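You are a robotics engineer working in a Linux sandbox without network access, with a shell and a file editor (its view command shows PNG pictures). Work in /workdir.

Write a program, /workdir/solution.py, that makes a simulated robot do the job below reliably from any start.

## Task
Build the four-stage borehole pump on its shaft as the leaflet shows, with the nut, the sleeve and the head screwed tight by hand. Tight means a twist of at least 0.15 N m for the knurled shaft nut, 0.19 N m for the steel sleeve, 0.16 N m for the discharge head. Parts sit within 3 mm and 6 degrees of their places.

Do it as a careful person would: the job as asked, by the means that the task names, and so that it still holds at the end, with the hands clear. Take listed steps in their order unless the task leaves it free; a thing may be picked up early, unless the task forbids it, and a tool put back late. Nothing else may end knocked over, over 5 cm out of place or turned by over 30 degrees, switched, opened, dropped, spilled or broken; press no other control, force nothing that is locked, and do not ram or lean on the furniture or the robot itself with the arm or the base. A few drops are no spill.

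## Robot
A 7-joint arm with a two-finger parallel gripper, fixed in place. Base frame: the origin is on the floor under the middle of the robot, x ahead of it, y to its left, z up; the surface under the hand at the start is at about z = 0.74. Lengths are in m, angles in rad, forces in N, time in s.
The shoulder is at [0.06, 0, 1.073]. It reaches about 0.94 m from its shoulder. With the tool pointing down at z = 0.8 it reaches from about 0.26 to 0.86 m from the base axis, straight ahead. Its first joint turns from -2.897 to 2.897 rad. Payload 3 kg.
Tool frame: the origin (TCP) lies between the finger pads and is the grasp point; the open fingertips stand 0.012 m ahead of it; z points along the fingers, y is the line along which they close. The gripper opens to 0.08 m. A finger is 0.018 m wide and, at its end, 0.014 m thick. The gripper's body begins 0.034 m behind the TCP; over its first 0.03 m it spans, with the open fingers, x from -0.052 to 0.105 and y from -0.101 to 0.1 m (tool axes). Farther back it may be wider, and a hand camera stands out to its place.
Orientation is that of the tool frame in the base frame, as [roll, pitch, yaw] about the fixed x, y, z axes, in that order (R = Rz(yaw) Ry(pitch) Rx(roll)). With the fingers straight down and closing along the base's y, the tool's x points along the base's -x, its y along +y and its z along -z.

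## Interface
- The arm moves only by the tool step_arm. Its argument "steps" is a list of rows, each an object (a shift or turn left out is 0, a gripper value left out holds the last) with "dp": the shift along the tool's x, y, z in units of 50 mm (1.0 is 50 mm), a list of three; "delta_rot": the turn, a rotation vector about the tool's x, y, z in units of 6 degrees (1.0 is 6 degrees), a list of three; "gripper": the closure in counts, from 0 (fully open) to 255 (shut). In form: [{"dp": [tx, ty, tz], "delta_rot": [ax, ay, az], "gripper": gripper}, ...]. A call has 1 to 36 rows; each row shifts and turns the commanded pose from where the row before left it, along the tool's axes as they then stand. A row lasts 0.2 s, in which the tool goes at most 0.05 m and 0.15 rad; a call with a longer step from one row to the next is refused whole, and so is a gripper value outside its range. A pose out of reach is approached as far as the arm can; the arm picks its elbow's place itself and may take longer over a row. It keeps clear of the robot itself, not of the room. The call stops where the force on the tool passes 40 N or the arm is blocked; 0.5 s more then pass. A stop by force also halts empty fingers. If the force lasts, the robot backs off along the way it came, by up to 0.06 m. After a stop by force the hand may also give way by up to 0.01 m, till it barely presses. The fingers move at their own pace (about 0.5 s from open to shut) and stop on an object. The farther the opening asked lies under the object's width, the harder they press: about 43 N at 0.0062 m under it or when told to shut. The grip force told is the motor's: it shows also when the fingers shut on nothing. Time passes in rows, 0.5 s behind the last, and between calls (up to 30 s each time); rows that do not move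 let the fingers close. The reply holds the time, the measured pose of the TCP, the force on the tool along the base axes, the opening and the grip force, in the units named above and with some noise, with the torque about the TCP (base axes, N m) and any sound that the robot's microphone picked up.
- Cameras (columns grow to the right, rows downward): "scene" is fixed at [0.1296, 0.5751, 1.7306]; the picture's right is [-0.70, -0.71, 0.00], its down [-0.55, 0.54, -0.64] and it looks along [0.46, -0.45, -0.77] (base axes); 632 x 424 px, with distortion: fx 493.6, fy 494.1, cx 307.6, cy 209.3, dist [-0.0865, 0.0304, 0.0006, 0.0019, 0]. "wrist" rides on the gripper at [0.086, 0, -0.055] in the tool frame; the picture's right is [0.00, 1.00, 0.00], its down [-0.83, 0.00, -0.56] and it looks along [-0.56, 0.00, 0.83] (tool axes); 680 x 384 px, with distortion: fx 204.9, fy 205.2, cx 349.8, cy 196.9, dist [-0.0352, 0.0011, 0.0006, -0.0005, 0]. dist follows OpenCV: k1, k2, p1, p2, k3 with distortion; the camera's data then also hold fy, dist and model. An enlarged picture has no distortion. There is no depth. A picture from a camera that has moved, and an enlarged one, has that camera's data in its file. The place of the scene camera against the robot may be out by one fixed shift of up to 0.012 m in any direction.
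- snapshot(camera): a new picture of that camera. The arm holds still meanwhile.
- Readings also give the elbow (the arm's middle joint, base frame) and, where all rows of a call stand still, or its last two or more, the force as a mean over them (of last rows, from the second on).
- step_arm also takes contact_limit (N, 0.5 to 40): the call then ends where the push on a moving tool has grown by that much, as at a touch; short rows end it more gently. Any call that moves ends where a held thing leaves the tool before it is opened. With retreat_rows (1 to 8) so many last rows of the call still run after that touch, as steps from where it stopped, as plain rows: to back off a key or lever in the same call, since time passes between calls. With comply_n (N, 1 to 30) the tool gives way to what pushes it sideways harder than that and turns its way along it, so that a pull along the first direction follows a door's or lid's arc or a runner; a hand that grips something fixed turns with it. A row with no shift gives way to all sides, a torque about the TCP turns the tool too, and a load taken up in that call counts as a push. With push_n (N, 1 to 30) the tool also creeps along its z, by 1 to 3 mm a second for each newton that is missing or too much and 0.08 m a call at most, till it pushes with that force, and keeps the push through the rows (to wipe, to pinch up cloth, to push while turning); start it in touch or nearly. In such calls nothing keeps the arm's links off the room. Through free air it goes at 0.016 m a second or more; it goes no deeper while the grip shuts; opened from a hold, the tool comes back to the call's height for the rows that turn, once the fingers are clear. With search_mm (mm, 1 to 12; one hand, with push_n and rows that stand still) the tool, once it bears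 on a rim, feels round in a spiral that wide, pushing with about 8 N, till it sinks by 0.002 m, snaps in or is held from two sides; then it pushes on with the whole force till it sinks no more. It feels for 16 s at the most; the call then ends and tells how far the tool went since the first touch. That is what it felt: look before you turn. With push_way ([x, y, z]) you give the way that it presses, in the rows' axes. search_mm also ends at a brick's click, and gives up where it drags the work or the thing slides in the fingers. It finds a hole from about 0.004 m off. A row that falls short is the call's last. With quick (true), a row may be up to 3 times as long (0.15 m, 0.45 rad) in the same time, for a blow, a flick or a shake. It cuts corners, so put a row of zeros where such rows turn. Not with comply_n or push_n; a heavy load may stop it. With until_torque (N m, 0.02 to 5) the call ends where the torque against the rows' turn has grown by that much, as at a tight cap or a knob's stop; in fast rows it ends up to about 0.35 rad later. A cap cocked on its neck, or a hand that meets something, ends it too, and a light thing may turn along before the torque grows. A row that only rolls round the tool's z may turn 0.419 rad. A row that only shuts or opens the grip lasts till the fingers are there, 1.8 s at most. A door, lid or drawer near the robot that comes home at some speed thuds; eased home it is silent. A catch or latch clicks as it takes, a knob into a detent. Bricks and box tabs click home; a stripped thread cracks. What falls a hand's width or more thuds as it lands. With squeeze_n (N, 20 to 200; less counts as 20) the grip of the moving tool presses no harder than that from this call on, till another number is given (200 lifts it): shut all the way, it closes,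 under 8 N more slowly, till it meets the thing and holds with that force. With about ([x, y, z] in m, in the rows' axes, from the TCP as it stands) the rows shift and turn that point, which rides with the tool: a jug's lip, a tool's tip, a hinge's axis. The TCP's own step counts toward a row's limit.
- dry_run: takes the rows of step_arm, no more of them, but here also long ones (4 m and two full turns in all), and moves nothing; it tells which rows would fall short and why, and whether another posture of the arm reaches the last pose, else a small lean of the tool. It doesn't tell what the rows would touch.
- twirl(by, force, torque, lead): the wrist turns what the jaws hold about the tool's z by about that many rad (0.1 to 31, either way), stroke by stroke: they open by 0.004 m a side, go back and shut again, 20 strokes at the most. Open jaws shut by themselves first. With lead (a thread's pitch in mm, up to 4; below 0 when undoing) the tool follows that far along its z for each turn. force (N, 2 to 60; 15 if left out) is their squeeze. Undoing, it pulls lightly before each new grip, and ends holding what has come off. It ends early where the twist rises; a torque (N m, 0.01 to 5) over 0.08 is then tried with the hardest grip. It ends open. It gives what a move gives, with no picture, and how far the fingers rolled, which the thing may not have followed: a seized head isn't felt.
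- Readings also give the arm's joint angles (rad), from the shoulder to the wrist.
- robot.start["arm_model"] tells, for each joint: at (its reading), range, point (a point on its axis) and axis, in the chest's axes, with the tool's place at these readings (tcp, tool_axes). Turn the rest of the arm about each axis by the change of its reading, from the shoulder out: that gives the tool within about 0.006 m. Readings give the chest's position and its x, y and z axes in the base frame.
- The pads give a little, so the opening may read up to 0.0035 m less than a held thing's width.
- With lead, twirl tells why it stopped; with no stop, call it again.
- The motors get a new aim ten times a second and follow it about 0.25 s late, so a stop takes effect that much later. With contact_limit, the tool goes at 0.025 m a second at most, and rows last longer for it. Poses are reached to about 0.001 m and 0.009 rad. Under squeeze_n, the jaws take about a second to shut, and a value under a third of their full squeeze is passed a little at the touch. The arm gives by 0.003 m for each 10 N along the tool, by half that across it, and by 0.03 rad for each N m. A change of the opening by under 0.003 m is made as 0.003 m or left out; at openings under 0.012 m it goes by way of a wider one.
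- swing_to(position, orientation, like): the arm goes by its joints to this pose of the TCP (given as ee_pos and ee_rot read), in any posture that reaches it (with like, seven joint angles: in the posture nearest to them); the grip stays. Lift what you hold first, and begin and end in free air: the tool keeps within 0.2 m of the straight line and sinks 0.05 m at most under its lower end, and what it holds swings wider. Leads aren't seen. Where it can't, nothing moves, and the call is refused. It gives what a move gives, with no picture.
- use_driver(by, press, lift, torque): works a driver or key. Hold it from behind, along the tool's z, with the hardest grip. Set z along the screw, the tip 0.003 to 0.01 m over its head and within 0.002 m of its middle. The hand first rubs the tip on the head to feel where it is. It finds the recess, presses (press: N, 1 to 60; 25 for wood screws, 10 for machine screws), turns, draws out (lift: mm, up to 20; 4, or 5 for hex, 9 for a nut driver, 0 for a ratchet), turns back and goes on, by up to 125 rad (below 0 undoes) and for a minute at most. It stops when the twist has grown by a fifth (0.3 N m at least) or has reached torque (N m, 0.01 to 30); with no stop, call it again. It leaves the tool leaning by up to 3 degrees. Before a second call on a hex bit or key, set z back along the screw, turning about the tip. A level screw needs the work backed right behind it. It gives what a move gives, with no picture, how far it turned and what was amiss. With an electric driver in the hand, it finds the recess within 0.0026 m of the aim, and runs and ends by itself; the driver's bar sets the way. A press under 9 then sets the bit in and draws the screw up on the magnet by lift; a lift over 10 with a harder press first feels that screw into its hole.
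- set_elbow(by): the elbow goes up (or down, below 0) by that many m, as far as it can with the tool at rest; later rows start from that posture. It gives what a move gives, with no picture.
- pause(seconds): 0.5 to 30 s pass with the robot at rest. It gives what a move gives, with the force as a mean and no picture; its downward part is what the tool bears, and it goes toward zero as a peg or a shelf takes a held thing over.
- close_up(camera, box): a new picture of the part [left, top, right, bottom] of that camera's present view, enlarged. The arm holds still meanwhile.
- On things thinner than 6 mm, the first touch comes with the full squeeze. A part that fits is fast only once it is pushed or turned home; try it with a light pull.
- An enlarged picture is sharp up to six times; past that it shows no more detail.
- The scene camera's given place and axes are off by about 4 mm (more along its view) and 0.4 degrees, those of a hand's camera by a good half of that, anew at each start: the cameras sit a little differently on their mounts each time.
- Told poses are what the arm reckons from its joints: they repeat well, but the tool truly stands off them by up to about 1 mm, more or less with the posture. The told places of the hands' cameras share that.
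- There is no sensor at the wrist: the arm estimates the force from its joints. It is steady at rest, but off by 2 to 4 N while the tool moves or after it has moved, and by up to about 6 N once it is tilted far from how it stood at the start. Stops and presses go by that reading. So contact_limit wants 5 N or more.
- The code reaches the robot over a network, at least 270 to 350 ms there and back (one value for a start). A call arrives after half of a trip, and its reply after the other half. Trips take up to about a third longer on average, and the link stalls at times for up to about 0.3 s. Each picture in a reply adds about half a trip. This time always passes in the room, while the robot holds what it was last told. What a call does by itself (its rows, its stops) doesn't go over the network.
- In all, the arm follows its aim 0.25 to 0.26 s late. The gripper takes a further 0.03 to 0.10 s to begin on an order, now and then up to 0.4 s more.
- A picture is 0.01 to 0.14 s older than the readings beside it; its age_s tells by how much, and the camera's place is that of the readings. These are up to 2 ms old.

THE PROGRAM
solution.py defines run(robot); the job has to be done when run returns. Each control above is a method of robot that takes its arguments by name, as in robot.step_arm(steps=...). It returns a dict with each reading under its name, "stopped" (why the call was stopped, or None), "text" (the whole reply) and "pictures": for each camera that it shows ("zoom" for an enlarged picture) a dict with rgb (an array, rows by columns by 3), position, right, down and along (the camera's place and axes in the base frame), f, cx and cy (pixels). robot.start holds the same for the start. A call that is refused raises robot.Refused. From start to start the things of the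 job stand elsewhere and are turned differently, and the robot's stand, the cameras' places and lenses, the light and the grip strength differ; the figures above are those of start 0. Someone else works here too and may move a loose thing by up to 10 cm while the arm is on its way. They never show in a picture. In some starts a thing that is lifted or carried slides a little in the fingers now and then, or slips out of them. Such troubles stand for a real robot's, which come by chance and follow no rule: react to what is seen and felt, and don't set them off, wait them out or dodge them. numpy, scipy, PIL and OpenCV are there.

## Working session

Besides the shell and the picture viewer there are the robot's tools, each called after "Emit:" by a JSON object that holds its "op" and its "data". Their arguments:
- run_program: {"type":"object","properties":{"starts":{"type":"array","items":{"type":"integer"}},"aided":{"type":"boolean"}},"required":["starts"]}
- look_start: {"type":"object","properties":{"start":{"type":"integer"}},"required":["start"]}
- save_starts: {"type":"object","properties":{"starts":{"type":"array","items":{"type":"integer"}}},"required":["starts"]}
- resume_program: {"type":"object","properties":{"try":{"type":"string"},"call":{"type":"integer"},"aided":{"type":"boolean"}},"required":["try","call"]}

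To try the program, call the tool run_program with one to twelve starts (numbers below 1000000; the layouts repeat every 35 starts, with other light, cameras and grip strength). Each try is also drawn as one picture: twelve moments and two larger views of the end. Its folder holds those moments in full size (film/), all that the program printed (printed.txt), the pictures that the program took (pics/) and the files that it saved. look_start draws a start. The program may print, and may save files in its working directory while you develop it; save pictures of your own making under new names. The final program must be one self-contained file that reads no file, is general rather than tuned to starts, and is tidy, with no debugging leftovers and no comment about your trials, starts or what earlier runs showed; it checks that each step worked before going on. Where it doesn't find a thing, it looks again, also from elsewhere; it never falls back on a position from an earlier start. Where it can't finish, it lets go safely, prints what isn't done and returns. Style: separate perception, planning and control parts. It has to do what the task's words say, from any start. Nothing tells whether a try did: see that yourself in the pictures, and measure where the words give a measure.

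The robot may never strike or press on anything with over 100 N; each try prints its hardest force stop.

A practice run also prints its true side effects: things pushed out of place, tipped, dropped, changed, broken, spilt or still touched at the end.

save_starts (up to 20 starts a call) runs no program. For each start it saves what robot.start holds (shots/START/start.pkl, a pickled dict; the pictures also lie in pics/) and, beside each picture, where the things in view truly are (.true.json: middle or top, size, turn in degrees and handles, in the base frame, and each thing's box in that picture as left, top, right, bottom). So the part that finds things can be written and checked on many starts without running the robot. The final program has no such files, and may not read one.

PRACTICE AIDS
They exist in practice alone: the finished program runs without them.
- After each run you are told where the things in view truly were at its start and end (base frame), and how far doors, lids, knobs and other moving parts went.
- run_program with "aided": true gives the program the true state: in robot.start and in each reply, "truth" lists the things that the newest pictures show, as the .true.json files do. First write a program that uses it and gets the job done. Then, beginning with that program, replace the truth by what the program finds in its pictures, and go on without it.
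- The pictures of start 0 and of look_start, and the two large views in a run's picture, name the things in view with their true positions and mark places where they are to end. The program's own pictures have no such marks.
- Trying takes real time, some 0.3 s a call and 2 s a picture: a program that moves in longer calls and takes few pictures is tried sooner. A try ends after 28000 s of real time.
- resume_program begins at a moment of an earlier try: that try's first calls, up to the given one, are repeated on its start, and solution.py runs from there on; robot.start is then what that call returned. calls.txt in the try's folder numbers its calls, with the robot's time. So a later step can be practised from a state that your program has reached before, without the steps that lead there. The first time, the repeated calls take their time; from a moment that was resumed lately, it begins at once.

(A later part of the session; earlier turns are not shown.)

```bash
cd /workdir; wc -l dev/src/*.py; cat dev/src/10_head.py dev/src/20_shapes.py
```

```text
   88 dev/src/10_head.py
  216 dev/src/20_shapes.py
  141 dev/src/30_fit.py
   18 dev/src/35_hand.py
  288 dev/src/40_survey.py
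  154 dev/src/50_measure.py
  324 dev/src/60_plan.py
  151 dev/src/70_arm.py
  495 dev/src/80_job.py
 1875 total
"""Builds the four-stage borehole pump on its shaft.

Parts of the program:
  shapes      what the parts look like and how they are held
  perception  colour survey of the bench, edge fits of single parts, camera calibration
  planning    reach, clearance, choice of grasps and of free places
  control     arm motions
  job         the steps of the leaflet, each checked before the next
"""
import itertools
from dataclasses import dataclass, field

import cv2
import numpy as np
from scipy.ndimage import maximum_filter1d
from scipy.spatial.transform import Rotation

MM = 1e-3
DEG = np.pi / 180
TABLE_Z = 0.74
UP = np.array([0.0, 0.0, 1.0])
SHOULDER = np.array([0.06, 0.0, 1.073])


class Trouble(Exception):
    """A step did not work."""


def rot(vector):
    return Rotation.from_rotvec(vector).as_matrix()


def rotvec(matrix):
    return Rotation.from_matrix(matrix).as_rotvec()


def rot_z(angle):
    return rot([0, 0, angle])


def unit(v):
    return v / np.maximum(np.linalg.norm(v, axis=-1, keepdims=True), 1e-12)


def wrap(angle, period=2 * np.pi):
    return (angle + period / 2) % period - period / 2


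def level(angle):
    """The horizontal unit vector with this heading."""
    return np.array([np.cos(angle), np.sin(angle), 0.0])


def heading(v):
    return np.arctan2(v[1], v[0])


def gap(a, b):
    """Horizontal distance."""
    return float(np.hypot(a[0] - b[0], a[1] - b[1]))


def lean_of(R):
    """Angle between a frame's z axis and the vertical."""
    return float(np.arccos(np.clip(R[2, 2], -1, 1)))


@dataclass
class Pose:
    p: np.ndarray
    R: np.ndarray = field(default_factory=lambda: np.eye(3))

    def __matmul__(self, other):
        return Pose(self.p + self.R @ other.p, self.R @ other.R)

    def inverse(self):
        return Pose(-self.R.T @ self.p, self.R.T)

    def apply(self, points):
        return points @ self.R.T + self.p

    def shifted(self, by):
        return Pose(self.p + by, self.R)

    def at_height(self, z):
        return Pose(np.array([self.p[0], self.p[1], z]), self.R)


# ======================================================================================
# Shapes (sizes in mm, z up from the foot; a polygon's radius is taken across its flats)
# ======================================================================================

def rim(radius, z, sides=0, centre=(0, 0), turn=0.0):
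    """Points and tangents of a level circle, or of a polygon with a corner at `turn`."""
    count = 12 * int(np.clip(radius / 3, 3, 8))
    a = (np.arange(count) + 0.5) / count * 2 * np.pi
    normal = (np.floor(a * sides / (2 * np.pi)) + 0.5) * 2 * np.pi / sides if sides else a
    r = radius / np.cos(a - normal)
    a, normal = a + turn, normal + turn
    points = np.c_[centre[0] + r * np.cos(a), centre[1] + r * np.sin(a), np.full(count, z)]
    return points * MM, np.c_[-np.sin(normal), np.cos(normal), np.zeros(count)]


def line(a, b, count):
    a, b = np.array(a, float), np.array(b, float)
    share = (np.arange(count)[:, None] + 0.5) / count
    return (a + share * (b - a)) * MM, np.tile(unit(b - a), (count, 1))


def hex_ridges(r0, z0, r1, z1, count):
    corners = [level(k * 60 * DEG) / np.cos(30 * DEG) for k in range(6)]
    return [line(c * r0 + z0 * UP, c * r1 + z1 * UP, count) for c in corners]


class Shape:
    """A stack of bodies (z0, z1, r0, r1, sides), less bores, with the edges that show."""

    def __init__(self, bodies, edges, bores=()):
        self.bodies, self.bores = bodies, bores
        self.points = np.vstack([e[0] for e in edges])
        self.tangents = np.vstack([e[1] for e in edges])
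        self.height = max(b[1] for b in bodies) * MM
        self.radius = max(max(b[2:4]) for b in bodies) * MM
        self.profile = MM * np.array([(r / np.cos(np.pi / sides) if sides else r, z)
                                      for z0, z1, r0, r1, sides in bodies for r, z in ((r0, z0), (r1, z1))])

    def depth_below(self, R):
        """How far the lowest point lies under the middle of the foot, in this attitude."""
        lean = lean_of(R)
        return float((self.profile @ [np.sin(lean), -np.cos(lean)]).max())

    @staticmethod
    def _within(points, bodies, margin):
        x, y, z = np.moveaxis(points / MM, -1, 0)
        distance, angle = np.hypot(x, y), np.arctan2(y, x)
        found = np.zeros(z.shape, bool)
        for z0, z1, r0, r1, sides in bodies:
            reach = distance
            if sides:
                corner = np.pi / 4 if sides == 4 else 0.0
                reach = distance * np.cos((angle - corner) % (2 * np.pi / sides) - np.pi / sides)
            found |= (z > z0 + margin / 2) & (z < z1 - margin / 2) & (
                reach < r0 + (r1 - r0) * (z - z0) / (z1 - z0) - margin)
        return found

    def contains(self, points):
        return self._within(points, self.bodies, 0.2) & ~self._within(points, self.bores, -0.2)

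    def visible_edges(self, eye):
        """Points and tangents of the edges and flanks seen from `eye` (the shape's frame)."""
        edges = [(self.points, self.tangents)]
        distance = np.hypot(*eye[:2]) / MM
        for z0, z1, r0, r1, sides in self.bodies:
            if not sides and r0 == r1 and z1 - z0 > 5 and distance > 1.2 * r0:
                for side in (-1, 1):
                    foot = r0 * level(heading(eye) + side * np.arccos(r0 / distance))
                    edges.append(line(foot + z0 * UP, foot + z1 * UP, int(min(z1 - z0, 60) / 1.5)))
        points, tangents = (np.vstack(e) for e in zip(*edges))
        ways = unit(eye - points)
        rays = points[:, None] + ways[:, None] * self._probes(points, ways)[..., None]
        seen = ~self.contains(rays).any(axis=1)
        return points[seen], tangents[seen]

    def _probes(self, points, ways):
        """Distances along rays at which to test for the shape: some spread out, and those at
        which the rays pass just under the bodies' end faces and flanks."""
        z0, z1, r0, r1, _ = np.array(self.bodies, float).T * MM
        spread = np.tile(np.geomspace(0.7 * MM, 2 * self.radius + self.height, 20), (len(points), 1))
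        faces = (np.r_[z0 + 0.6 * MM, z1 - 0.6 * MM] - points[:, 2:]) / (ways[:, 2:] + 1e-9)
        a, b, c = ((u * v)[:, :2].sum(axis=1)[:, None] for u, v in ((ways, ways), (ways, points), (points, points)))
        root = np.sqrt(np.maximum(b * b - a * (c - (np.minimum(r0, r1) - MM) ** 2), 0))
        return np.maximum(np.hstack([spread, faces, (root - b) / (a + 1e-9), (-root - b) / (a + 1e-9)]), 0.7 * MM)


IMPELLER_SHAPE = Shape(
    [(0, 2.2, 20, 20, 0), (0, 22, 6.9, 6.9, 6)],
    [rim(20, 0.6), rim(20, 1.8), rim(19.4, 2.4), rim(6.9, 21.6, 6), rim(4.45, 22, 6), rim(4.1, 21.6, 6),
     *hex_ridges(6.9, 11, 6.9, 21.5, 6), rim(4.3, -0.1, 6)],
    [(0, 22, 4.15, 4.15, 6)])
BOWL_SHAPE = Shape(
    [(0, 21, 25, 25, 0), (20, 22, 26, 24, 0)],
    [rim(24.9, 0.4), rim(24.9, 21.2), rim(21.3, 22.1), rim(8.4, 22.1), rim(10.8, 22.1),
     rim(24.4, -0.1), rim(21.4, 0), rim(8.6, 18.9)],
    [(0, 22, 8.4, 8.4, 0), (0, 19, 21.4, 21.4, 0)])
BUSH_SHAPE = Shape(
    [(0, 11.8, 8.4, 8.4, 0)],
    [rim(8.4, 0.5), rim(8.4, 11.6), rim(4.8, 11.7), rim(7.9, -0.1), rim(4.8, 0)],
    [(0, 12, 4.8, 4.8, 0)])
NUT_SHAPE = Shape(
    [(0, 12, 10.7, 10.7, 0)],
    [rim(10.6, 0.6), rim(10.7, 11.9), rim(3.3, 12), rim(10.2, -0.1), rim(3.3, 0)],
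    [(0, 12, 3.2, 3.2, 0)])
SEAT_SHAPE = Shape(
    [(0, 35.5, 25, 25, 0), (34, 37, 26.5, 23.5, 0)],
    [rim(25, 0.3), rim(24.9, 35.6), rim(10.2, 36.2), rim(24.5, -0.1), rim(21.5, 0), rim(10.3, 34.4)],
    [(0, 37, 10.2, 10.2, 0), (0, 34.5, 21.5, 21.5, 0)])
VALVE_SHAPE = Shape(
    [(0, 5, 10, 10, 0), (4.9, 7.8, 16, 16, 0), (7.5, 9.8, 15, 7, 0), (9.8, 22.6, 7, 7, 0), (22, 24, 7.4, 6, 0)],
    [rim(15.9, 5), rim(15.9, 7.8), rim(6.9, 22.6), rim(6, 24), rim(10, 1.4), rim(8.6, 0)])
HEAD_SHAPE = Shape(
    [(0, 8, 25.5, 25.5, 0), (7.8, 13.6, 27.9, 27.9, 0), (13, 19, 28.8, 20, 0),
     (12, 36.6, 18.5, 18.5, 6), (35, 38.4, 19.8, 17, 6)],
    [rim(27.9, 7.9), rim(27.9, 13.6), rim(18.5, 36.6, 6), rim(16.9, 38.5, 6), rim(11.1, 38.2),
     *hex_ridges(18.5, 20, 18.5, 36.6, 8), rim(24, 0), rim(20.8, 0), rim(20.8, 8.6), rim(11.2, 18.5)],
    [(0, 39, 11.1, 11.1, 0), (0, 9, 20.8, 20.8, 0), (8.8, 13.5, 20.8, 13.2, 0), (13, 18.5, 13.2, 12, 0)])
SLEEVE_SHAPE = Shape(
    [(0, 141, 28, 28, 0)],
    [rim(28, 0), rim(26, 0), rim(28, 141), rim(26, 141)],
    [(0, 141, 26, 26, 0)])

BOLTS = [(x, y) for x in (-46, 46) for y in (-46, 46)]
STAND_SHAPE = Shape(
    [(0, 6.5, 55, 55, 4), (6, 17, 36, 36, 0), (15, 45, 28, 28, 0), (44, 51.5, 25.5, 25.5, 0),
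     (52, 152, 4.3, 4.3, 0)],
    [rim(55, 6.5, 4, turn=45 * DEG), rim(28, 45), rim(24, 53), rim(2, 165),
     *(rim(4.6, 10.5, centre=b) for b in BOLTS)])
SHAFT_SHAPE = Shape(
    [(53, 150.7, 4, 4, 6), (150, 153.4, 4.3, 2.95, 6), (153, 164, 3, 3, 0)],
    [rim(4, 150.7, 6), rim(2.95, 153.4, 6), *hex_ridges(4, 150.7, 2.95, 153.4, 4),
     *hex_ridges(4, 115, 4, 150.7, 10)])
SHAFT_TOP = TABLE_Z + 165 * MM


@dataclass(frozen=True)
class Kind:
    """A sort of part. Upright, it is gripped `grip_height` over its foot, where it is `width`
    wide; otherwise at one of its `waists` (mm), where it is widest. It stays on the bench at
    the leans in `rests`, and `rights_itself` from a lean of so many degrees. An `even` part
    looks the same either way up; one with a `top_mark` does but for that."""
    name: str
    shape: Shape
    colour: str
    grip_height: float
    width: float
    waists: tuple
    rests: tuple
    rights_itself: int
    even: bool = False
    hexagon: bool = False
    squeeze: float = 30
    top_mark: Shape = None

    def comes_to_rest(self, lean):
        """The lean at which the part ends up when it is let go at this one."""
        if lean < (self.rights_itself + 5) * DEG:
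            return 0.0
        return min(np.array(self.rests) * DEG, key=lambda rest: abs(rest - lean))


IMPELLER = Kind("stage impeller", IMPELLER_SHAPE, "pale", 0.024, 0.016, (3,), (0, 90, 132, 180), 50, hexagon=True)
BOWL = Kind("diffuser bowl", BOWL_SHAPE, "dark", 0.022, 0.05, (11,), (0, 90, 180), 35,
            top_mark=Shape([(21, 22, 8.4, 8.4, 0)], [rim(8.4, 22.1)]))
BUSH = Kind("shaft bush", BUSH_SHAPE, "red", 0.015, 0.017, (6,), (0, 90, 180), 25, even=True)
NUT = Kind("shaft nut", NUT_SHAPE, "brass", 0.015, 0.022, (6,), (0, 90, 180), 25, even=True)
SEAT = Kind("valve seat", SEAT_SHAPE, "blue", 0.036, 0.05, (12, 18, 25), (0, 90, 180), 25,
            top_mark=Shape([(35, 36, 10.2, 10.2, 0)], [rim(10.2, 36.2)]))
VALVE = Kind("check valve", VALVE_SHAPE, "yellow", 0.025, 0.014, (7,), (0, 119, 180), 50)
SLEEVE = Kind("steel sleeve", SLEEVE_SHAPE, "steel", 0.136, 0.056, (15, 35, 70, 106, 126), (0, 90, 180), 0,
              even=True, squeeze=200)
HEAD = Kind("discharge head", HEAD_SHAPE, "brass", 0.036, 0.043, (11,), (0, 105, 180), 35, hexagon=True)


@dataclass(eq=False)
class Thing:
    """A loose part; its pose is that of the middle of its foot."""
    kind: Kind
    pose: Pose

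    @property
    def centre(self):
        return self.pose.apply(UP * self.kind.shape.height / 2)

    @property
    def upright(self):
        return lean_of(self.pose.R) < 15 * DEG

    @property
    def on_end(self):
        return abs(self.pose.R[2, 2]) > np.cos(15 * DEG)

    def moved(self, motion):
        return Thing(self.kind, motion @ self.pose)

    def turned_over(self):
        """The same room, taken up with the ends changed."""
        return Thing(self.kind, self.pose @ Pose(self.kind.shape.height * UP, rot([0, np.pi, 0])))

    def outline(self):
        return prism(self.pose, self.kind.shape.radius, self.kind.shape.height)


def prism(pose, radius, height, sides=16, turn=0.0):
    ring = [radius * level(turn + 2 * np.pi * k / sides) for k in range(sides)]
    return pose.apply(np.array([p + z * UP for p in ring for z in (0, height)]))


def standing_at(point, yaw=0.0):
    return Pose(np.array([point[0], point[1], TABLE_Z]), rot_z(yaw))


def resting_at(shape, point, yaw, lean):
    """A shape on the bench, its middle over `point` and its axis leaning towards `yaw`."""
    R = rot_z(yaw) @ rot([0, lean, 0])
    return Pose(point - R[:, 2] * shape.height / 2, R).at_height(TABLE_Z + shape.depth_below(R))
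```

```bash
cd /workdir; cat dev/src/80_job.py
```

```text
# ======================================================================================
# The job
# ======================================================================================

@dataclass(frozen=True)
class Step:
    """One step of the leaflet. Heights are those of the part's foot over the bench, in mm:
    where it belongs, where it meets what guides it, and from where on it may be let go.
    A screwed part has a `thread` of that length and counts as tight from `twist` N m on.
    A `loose` part only stands on the one below, and can be pushed aside or off."""
    kind: Kind
    home: float
    gate: float
    caught: float
    thread: float = 0.0
    pitch: float = 0.0
    twist: float = 0.0
    loose: bool = False

    def over_home(self, pose):
        return (pose.p[2] - over_bench(self.home)) / MM

    def is_placed(self, pose, axis):
        """Whether the part is home, or on its thread."""
        return (self.over_home(pose) < self.thread + 2.2 and lean_of(pose.R) < 4 * DEG
                and gap(pose.p, axis.p) < 0.0016)


STAGES = [step for foot in (53, 75, 97, 119)
          for step in (Step(IMPELLER, foot + 1, 154, 147), Step(BOWL, foot, max(foot + 24, 120), foot + 100))]
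BUSH_STEP = Step(BUSH, 142, 154, 148)
NUT_STEP = Step(NUT, 153.3, 166, 162, thread=5.7, pitch=1.0, twist=0.15)
SEAT_STEP = Step(SEAT, 140.7, 146, 144, loose=True)
VALVE_STEP = Step(VALVE, 173, 180, 176, loose=True)
SLEEVE_STEP = Step(SLEEVE, 45, 180, 53, thread=4.5, pitch=1.5, twist=0.19)
HEAD_STEP = Step(HEAD, 178.8, 188, 185.5, thread=4.5, pitch=1.5, twist=0.16)
STEPS = STAGES + [BUSH_STEP, NUT_STEP, SEAT_STEP, VALVE_STEP, SLEEVE_STEP, HEAD_STEP]

PALM_CLEAR_Z = SHAFT_TOP - 0.029
LOOK_ALIKES = (HEAD, VALVE, NUT)
CARRYING_PACE = 0.7
TRIES_PER_STEP = 8


def over_bench(millimetres):
    return TABLE_Z + millimetres * MM


class Builder:
    def __init__(self, robot):
        self.arm = Arm(robot)
        self.bench = None
        self.axis = None
        self.surveys = 0
        self.sleeve_top = None
        self.done = 0
        self.to_undo = []

    # ---- getting about ----

    def crossing(self, goal, height=None):
        """The way across the bench to over a goal; none is needed for a goal straight above or below."""
        arm, terms = self.arm, arm_terms(goal)
        if gap(goal.p, arm.pose.p) < 0.015 and np.abs(terms - arm.terms)[3:].max() < 0.2:
            return []
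        return plan_crossing(self.bench, arm.terms, terms, arm.load, height)

    def go(self, goal, height=None, opening=None):
        """Goes up, across and down to a pose."""
        arm, way = self.arm, self.crossing(goal, height)
        pace = CARRYING_PACE if arm.load else 1.0
        if way:
            if not arm.is_at(way[0]):
                arm.move(way[0], pace)
            arm.move(way[-1], pace, opening, via=way[1:-1])
        if not way or not arm.is_at(goal, 0.004):
            arm.move(goal, pace, opening)

    def look_from(self, viewpoint):
        """Takes the empty, open hand to a pose high over the bench."""
        self.go(viewpoint, opening=0.08)
        if self.arm.straighten():
            self.go(viewpoint)

    def first_in_reach(self, tools):
        """The index of the first of these poses that the arm can be brought to; None if none."""
        for index, tool in enumerate(itertools.islice(tools, 30)):
            if self.arm.reaches(self.crossing(backed_off(tool)) + [backed_off(tool), tool]):
                return index
        return None

    # ---- getting to know the bench ----

    def find_pump(self):
        """Finds the stand, measures its shaft and calibrates the wrist camera on it."""
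        scene = self.arm.scene()
        for rough in self.stand_guesses(scene):
            self.go(tool_over(rough - 0.06 * unit(rough - SHOULDER), 1.08), 1.08, opening=0.08)
            wide = self.arm.snapshot()
            rough = find_stand(Patch(wide, rough, 0.3))
            if rough is None:
                continue
            stand, quality = locate_stand(self.arm.close_up(rough + 0.03 * UP, 0.1), rough)
            log("stand", stand.p, heading(stand.R[:, 0]), quality)  #dbg
            if quality > 0.5 and self.measure_shaft(stand):
                self.bench.leaflet = find_leaflet([scene, wide], self.bench.stand)
                log("leaflet", self.bench.leaflet and self.bench.leaflet.p)  #dbg
                return
        raise Trouble("the pump stand was not found")

    def stand_guesses(self, scene):
        """Where to look for the stand: where the scene camera sees it, then all along the bench."""
        sight = scene.pose.R[:, 2]
        middle = scene.pose.p + sight * (TABLE_Z - scene.pose.p[2]) / sight[2]
        seen = find_stand(Patch(scene, middle, 0.45))
        if seen is not None:
            yield seen
        for turn in (0, 0.4, -0.4, 0.8, -0.8):
            yield tool_pose(heading(middle - SHOULDER) + turn, 0.58, TABLE_Z).p

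    def measure_shaft(self, stand):
        views = []
        for roll in (-1.57, 0, 1.57, 3.14):
            self.go(tool_over(stand.p, SHAFT_TOP + 0.045, roll), SHAFT_TOP + 0.045)
            views += [self.arm.close_up(stand.p + 0.03 * UP, 0.075),
                      self.arm.close_up(stand.at_height(SHAFT_TOP - 0.012).p, 0.018)]
        stand, mount, quality = calibrate(views, stand)
        log("calib", stand.p, heading(stand.R[:, 0]), mount, quality)  #dbg
        if quality < GOOD_FIT:
            return False
        self.arm.mount = mount
        self.axis = standing_at(stand.p, shaft_yaw(views, stand))
        log("hex", heading(self.axis.R[:, 0]) / DEG)  #dbg
        self.bench = Bench(stand, None)
        return True

    def survey(self, enough=lambda: False):
        """Looks over the bench from several places, other ones each time."""
        away = heading(self.bench.stand.p - SHOULDER)
        shift = (0, 0.17, -0.17, 0.55, -0.4)[self.surveys % 5]
        self.surveys += 1
        for turn, radius in ((0, 0.68), (0.42, 0.68), (0.5, 0.42), (0, 0.38), (-0.5, 0.42), (-0.42, 0.68)):
            self.look_from(tool_pose(away + turn + shift, radius, 1.06))
            self.bench.update(self.arm.snapshot())
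            if enough():
                break
        log("survey", [(t.kind.name.split()[-1], *t.centre[:2].round(3).tolist()) for t in self.bench.things])  #dbg

    # ---- finding a part ----

    def candidates(self, kind):
        things = [t for t in self.bench.things if t.kind is kind and gap(t.centre, SHOULDER) < 0.95]
        return sorted(things, key=lambda t: gap(t.centre, self.bench.stand.p))

    def sight(self, kind, first=None):
        """Finds a part of this kind and measures its pose from above."""
        for _ in range(5):
            if not self.candidates(kind):
                self.survey(enough=lambda: self.candidates(kind))
            things = self.candidates(kind)
            if not things and kind in LOOK_ALIKES:
                things = [t for other in LOOK_ALIKES for t in self.candidates(other)]
            if not things:
                continue
            thing = first if first in things else next(
                (t for t in things if next(plan_grasps(self.bench, t, self.arm.roll, True), None)), things[0])
            thing = self.examine(thing)
            if thing and thing.kind is kind:
                return thing
        raise Trouble(f"no {kind.name} was found")

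    def examine(self, thing):
        """Looks closely at a thing and records what is really there."""
        far = gap(thing.centre, SHOULDER) > 0.74
        roll = np.clip(self.arm.roll, -0.6, 0.6) if far else np.clip(self.arm.roll, -1.2, 2.4)
        self.look_from(tool_over(thing.centre, TRAVEL_Z, roll))
        found = self.identify(thing)
        if found is None:
            self.bench.forget(thing)
            self.bench.update(self.arm.snapshot())
            nearby = [t for t in self.candidates(thing.kind) if gap(t.centre, thing.centre) < 0.015]
            found = self.identify(nearby[0]) if nearby else None
            for unconfirmed in nearby:
                self.bench.forget(unconfirmed)
        if found:
            found = self.right_way_round(found)
            self.bench.forget(thing)
            self.bench.note(found)
        return found

    def identify(self, thing):
        shape = thing.kind.shape
        view = self.arm.close_up(thing.centre, max(shape.radius, shape.height / 2) + 0.022)
        others = [k for k in LOOK_ALIKES if k is not thing.kind] if thing.kind in LOOK_ALIKES else []
        return recognise(view, thing, [thing.kind] + others, 0.022)

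    def either_end(self, kind):
        return kind.even and (kind is not SLEEVE or self.sleeve_top is None)

    def right_way_round(self, thing):
        """Gives a part whose ends look alike the ends that it is known to have, else the handy ones."""
        axis = thing.pose.R[:, 2]
        if thing.kind is SLEEVE and self.sleeve_top is not None and abs(axis @ self.sleeve_top) < 0.5:
            self.sleeve_top = None
        top = UP if self.either_end(thing.kind) else self.sleeve_top
        return thing.turned_over() if thing.kind.even and axis @ top < 0 else thing

    def note_sleeve_top(self, load):
        """Remembers where the sleeve's top end points as it leaves the fingers."""
        if load.kind is SLEEVE and self.sleeve_top is not None:
            self.sleeve_top = (self.arm.pose @ load.pose).R[:, 2]

    # ---- handling a part ----

    def pick(self, thing):
        """Takes a thing from the bench; tells whether it is held upright and straight."""
        kind, shape = thing.kind, thing.kind.shape
        grasps, trial = itertools.tee(plan_grasps(self.bench, thing, self.arm.roll, self.either_end(kind)))
        index = self.first_in_reach(grasp.tool for grasp in trial)
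        if index is None:
            raise Trouble(f"there is no way to grasp the {kind.name}")
        grasp = next(itertools.islice(grasps, index, None))
        log("  grasp", arm_terms(grasp.tool), grasp.straight, round(grasp.opening, 3), round(grasp.cost, 1))  #dbg
        self.go(backed_off(grasp.tool), opening=grasp.opening)
        view = self.arm.close_up(thing.centre, max(shape.radius, shape.height / 2) + 0.012)
        pose, quality = locate_near(view, thing, 0.006)
        log("  hover", (pose.p - thing.pose.p)[:2] / MM, round(quality, 2))  #dbg
        if quality < GOOD_FIT:
            raise Trouble(f"the {kind.name} is no longer where it was")
        tool = pose @ thing.pose.inverse() @ grasp.tool
        thing.pose = pose
        if not self.arm.feel(tool, limit=8):
            raise Trouble(f"the hand touched something on its way to the {kind.name}")
        if not self.arm.grip(thing, grasp.width):
            self.arm.release()
            raise Trouble(f"the fingers missed the {kind.name}")
        self.bench.forget(thing)
        return grasp.straight

    def measure_load(self):
        """Measures how the held part really sits between the fingers; tells whether that worked."""
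        arm, shape = self.arm, self.arm.load.kind.shape
        thing = arm.load.moved(arm.pose)
        view = arm.close_up(thing.centre, max(shape.radius, shape.height / 2) + 0.016)
        pose, quality = locate_in_hand(view, arm.pose, thing)
        found = arm.pose.inverse() @ pose
        log("  in hand", (found.p - arm.load.pose.p) / MM, rotvec(found.R @ arm.load.pose.R.T) / DEG, round(quality, 2))  #dbg
        if quality > 0.45:
            arm.load = Thing(thing.kind, found)
        return quality > 0.45

    def set_down(self):
        """Puts the held part on a free place, as nearly upright as it can, and lets go of it."""
        arm, kind = self.arm, self.arm.load.kind
        for _ in range(2):
            tools, trial = itertools.tee(
                plan_set_down(self.bench, arm.load, self.either_end(kind), arm.load.moved(arm.pose).centre, arm.roll))
            index = self.first_in_reach(trial)
            if index is None:
                raise Trouble(f"there is no place to put the {kind.name} down")
            tool = next(itertools.islice(tools, index, None))
            log("  set down", arm_terms(tool), round(lean_of((tool @ arm.load.pose).R) / DEG))  #dbg
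            self.go(tool.shifted(0.025 * UP))
            before = arm.load
            self.measure_load()
            if np.abs(arm.load.outline() - before.outline()).max() < 0.003:
                break
        arm.feel(tool.shifted(-0.001 * UP), limit=8)
        thing = arm.load.moved(arm.pose)
        self.note_sleeve_top(arm.load)
        arm.release()
        arm.move(backed_off(arm.pose), pace=0.4)
        lean = kind.comes_to_rest(lean_of(thing.pose.R))
        thing.pose = resting_at(kind.shape, thing.centre, heading(thing.pose.R[:, 2]), lean)
        self.bench.note(thing)
        return thing

    def fetch(self, kind):
        """Gets a part of this kind into the hand, upright and straight."""
        thing = None
        for _ in range(6):
            if self.pick(self.sight(kind, first=thing)):
                return
            thing = self.set_down()
        raise Trouble(f"the {kind.name} could not be stood upright")

    # ---- working on the pump ----

    def mount(self, step):
        """Guides the held part onto the pump and lets go of it."""
        arm, kind = self.arm, step.kind
        above = max(self.bench.stack_top, SHAFT_TOP) + 0.012
        axis = plan_mounting(self.axis.at_height(above), arm.load, arm.roll)
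        for _ in range(4):
            self.go(axis @ arm.load.pose.inverse())
            if not self.measure_load() or lean_of(DOWN @ arm.load.pose.R) > 8 * DEG:
                raise Trouble(f"the {kind.name} sits askew in the fingers")
            tool = axis @ arm.load.pose.inverse()
            drop = tool.p[2] - above
            arm.settle(tool.shifted(-0.008 * UP))
            gate = tool.at_height(over_bench(step.gate + 1.5) + drop)
            if arm.feel(gate):
                arm.settle(gate)
                arm.feel(tool.at_height(max(over_bench(step.home - 0.5) + drop, PALM_CLEAR_Z)), limit=12)
            log("  foot at", (arm.pose.p[2] - drop - TABLE_Z) / MM)  #dbg
            if arm.pose.p[2] - drop < over_bench(step.caught):
                return arm.release()
            arm.feel(tool, limit=15)
        raise Trouble(f"the {kind.name} does not go onto the pump")

    def look_on_pump(self, step, highest):
        """The pose of the step's part on the pump, its foot at most so high; None if not there."""
        shape, home, highest = step.kind.shape, over_bench(step.home), over_bench(highest)
        height = max(highest + shape.height, SHAFT_TOP, self.bench.stack_top) + 0.04
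        near = gap(self.arm.pose.p, self.axis.p) < 0.02
        self.go(tool_over(self.axis.p, height, self.arm.roll), height if near else max(height, TRAVEL_Z))
        view = self.arm.close_up(self.axis.at_height((home + highest) / 2 + 0.7 * shape.height).p,
                                 shape.radius + 0.02 + 0.3 * (highest - home))
        pose, quality = locate_on_pump(view, step.kind, self.axis, 0.005 * step.loose, home - 0.003, highest)
        log("  on pump", (pose.p - self.axis.at_height(home).p) / MM, lean_of(pose.R) / DEG, round(quality, 2))  #dbg
        return pose if quality > GOOD_FIT else None

    def inspect(self, step, anywhere=False):
        """Looks for the step's part about its place, and higher up where it may have stuck."""
        heights = [step.home + step.thread + 6, max(step.gate, 166) + 2]
        for highest in heights[::-1] if anywhere else heights:
            pose = self.look_on_pump(step, highest)
            if pose is not None:
                return pose
        return None

    def take_position(self, kind, pose):
        """Brings the open fingers round a part on the pump, in line with the shaft."""
        tool = tool_over(self.axis.p, pose.p[2] + kind.grip_height, np.clip(self.arm.roll, -1.2, 2.4))
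        if tool.p[2] < PALM_CLEAR_Z:
            raise Trouble(f"the {kind.name} is stuck where the fingers cannot reach it")
        self.go(tool.shifted(0.025 * UP), tool.p[2] + 0.025, opening=kind.width + 0.016)
        self.arm.feel(tool, limit=8)
        self.arm.settle(tool, tolerance=0.0006)

    def screw_tight(self, step, pose):
        """Turns a part till it is seen to be home and felt to be tight. Tells whether it came
        tight, or only spins in its place. Twice the twist that counts as tight is asked for
        at first, and less where the fingers slip before they get there."""
        margins = [2.0, 1.25, 1.05]
        for _ in range(9):
            self.take_position(step.kind, pose)
            left = max(step.over_home(pose), 0)
            tight = self.arm.twirl(by=min(5 + 10 * left / step.pitch, 31), force=40 if left < 1 else 15,
                                   torque=margins[0] * step.twist, lead=step.pitch)
            pose = self.inspect(step)
            if pose is None:
                break
            if tight and step.over_home(pose) < 1:
                return True
            if not tight and left < 1:
                del margins[0]
            if not margins:
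                return False
        raise Trouble(f"the {step.kind.name} does not go down its thread")

    def lift_off(self, kind, pose):
        """Shuts the fingers on a part on the pump and draws it up; tells whether it came."""
        arm = self.arm
        if not arm.grip(Thing(kind, pose), kind.width):
            raise Trouble(f"the fingers missed the {kind.name} on the pump")
        rise = max(self.bench.stack_top, SHAFT_TOP) + 0.012 - pose.p[2]
        if arm.feel(arm.pose.shifted(rise * UP), limit=15):
            return True
        arm.release()
        return False

    def take_off(self, step, pose):
        """Gets a part off the pump into the hand, unscrewing it where that is needed."""
        kind, arm = step.kind, self.arm
        for attempt in range(6):
            self.take_position(kind, pose)
            is_free = step is not SLEEVE_STEP and attempt == 0 or step.over_home(pose) > step.thread - 0.8
            if step.thread and (not is_free or attempt % 2):
                arm.twirl(by=-12, force=25, torque=6 * step.twist, lead=-step.pitch)
                is_free = arm.opening < kind.width + 0.002
                pose = pose.at_height(arm.pose.p[2] - kind.grip_height)
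            if (is_free or not step.thread) and self.lift_off(kind, pose):
                return
            pose = self.inspect(step)
            if pose is None:
                break
        raise Trouble(f"the {kind.name} does not come off the pump")

    def undo(self, step):
        """Takes the step's part off the pump again and puts it on the bench."""
        pose = self.inspect(step, anywhere=True)
        if pose is not None:
            self.take_off(step, pose)
            self.arm.load = self.right_way_round(self.arm.load.moved(self.arm.pose)).moved(self.arm.pose.inverse())
            self.set_down()

    def turn_sleeve_over(self):
        """The head finds no thread in this end of the sleeve: both have to come off again."""
        print("The head finds no thread in this end of the sleeve; the sleeve is turned over.")
        self.sleeve_top = -UP
        self.to_undo = [HEAD_STEP, SLEEVE_STEP]
        self.done = STEPS.index(SLEEVE_STEP)

    def loose_parts_stand(self):
        """Checks the loose parts that are on the pump by now, and goes back to one that is not."""
        for index, step in enumerate(STEPS[:self.done]):
            if step.loose:
                pose = self.inspect(step)
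                if pose is None or not step.is_placed(pose, self.axis):
                    self.done = index
                    return False
        return True

    def complete(self, step, look_first):
        """Does one step of the leaflet, or what is left of it, and checks it."""
        pose = self.inspect(step, anywhere=True) if look_first else None
        if look_first and pose is None and step in (VALVE_STEP, SLEEVE_STEP) and not self.loose_parts_stand():
            return
        if pose is None or not step.is_placed(pose, self.axis):
            if pose is None:
                self.fetch(step.kind)
            else:
                self.take_off(step, pose)
            self.mount(step)
            pose = self.inspect(step)
            if pose is None or not step.is_placed(pose, self.axis):
                raise Trouble(f"the {step.kind.name} is not in its place")
            if step is HEAD_STEP and step.over_home(pose) < step.thread / 2:
                return self.turn_sleeve_over()
        if step is SLEEVE_STEP: self.inspect(VALVE_STEP)  #dbg
        if step.thread and not self.screw_tight(step, pose):
            if step is HEAD_STEP:
                return self.turn_sleeve_over()
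            raise Trouble(f"the {step.kind.name} does not come tight")
        self.bench.stack_top = max(self.bench.stack_top, over_bench(step.home) + step.kind.shape.height)
        self.done += 1

    def empty_hand(self):
        """After a trouble: puts down what the fingers still hold, or looks where it has fallen."""
        load = self.arm.load
        if self.arm.still_holds():
            self.set_down()
        elif load:
            self.note_sleeve_top(load)
            self.survey()

    def assemble(self):
        troubles, reached, unsure = 0, self.done, False
        while self.done < len(STEPS):
            checkpoint(self, self.done)  #dbg
            try:
                self.empty_hand()
                if self.to_undo:
                    self.undo(self.to_undo[0])
                    del self.to_undo[0]
                else:
                    self.complete(STEPS[self.done], unsure)
                unsure = self.done < reached
            except Trouble as trouble:
                print(f"Step {self.done + 1}: {trouble}.")
                troubles, unsure = troubles + 1, True
                if troubles == TRIES_PER_STEP:
                    raise
            if self.done > reached:
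                troubles, reached = 0, self.done

    def withdraw(self):
        """Lets go of anything that is still held, on the bench, and lifts the hand clear."""
        arm = self.arm
        if arm.still_holds():
            try:
                self.set_down()
            except Trouble:
                arm.feel(arm.pose.at_height(TABLE_Z), limit=8)
                arm.release()
        self.go(arm.pose.at_height(max(arm.pose.p[2], 1.08)))


def run(robot):
    builder = Builder(robot)
    try:
        builder.find_pump()
        builder.survey()
        builder.assemble()
        print("The pump is built.")
    except Trouble as trouble:
        left = ", ".join(step.kind.name for step in STEPS[builder.done:])
        print(f"Stopped because {trouble}. Not done: {left}.")
    try:
        builder.withdraw()
    except Trouble as trouble:
        print(f"The hand could not be withdrawn: {trouble}.")
```

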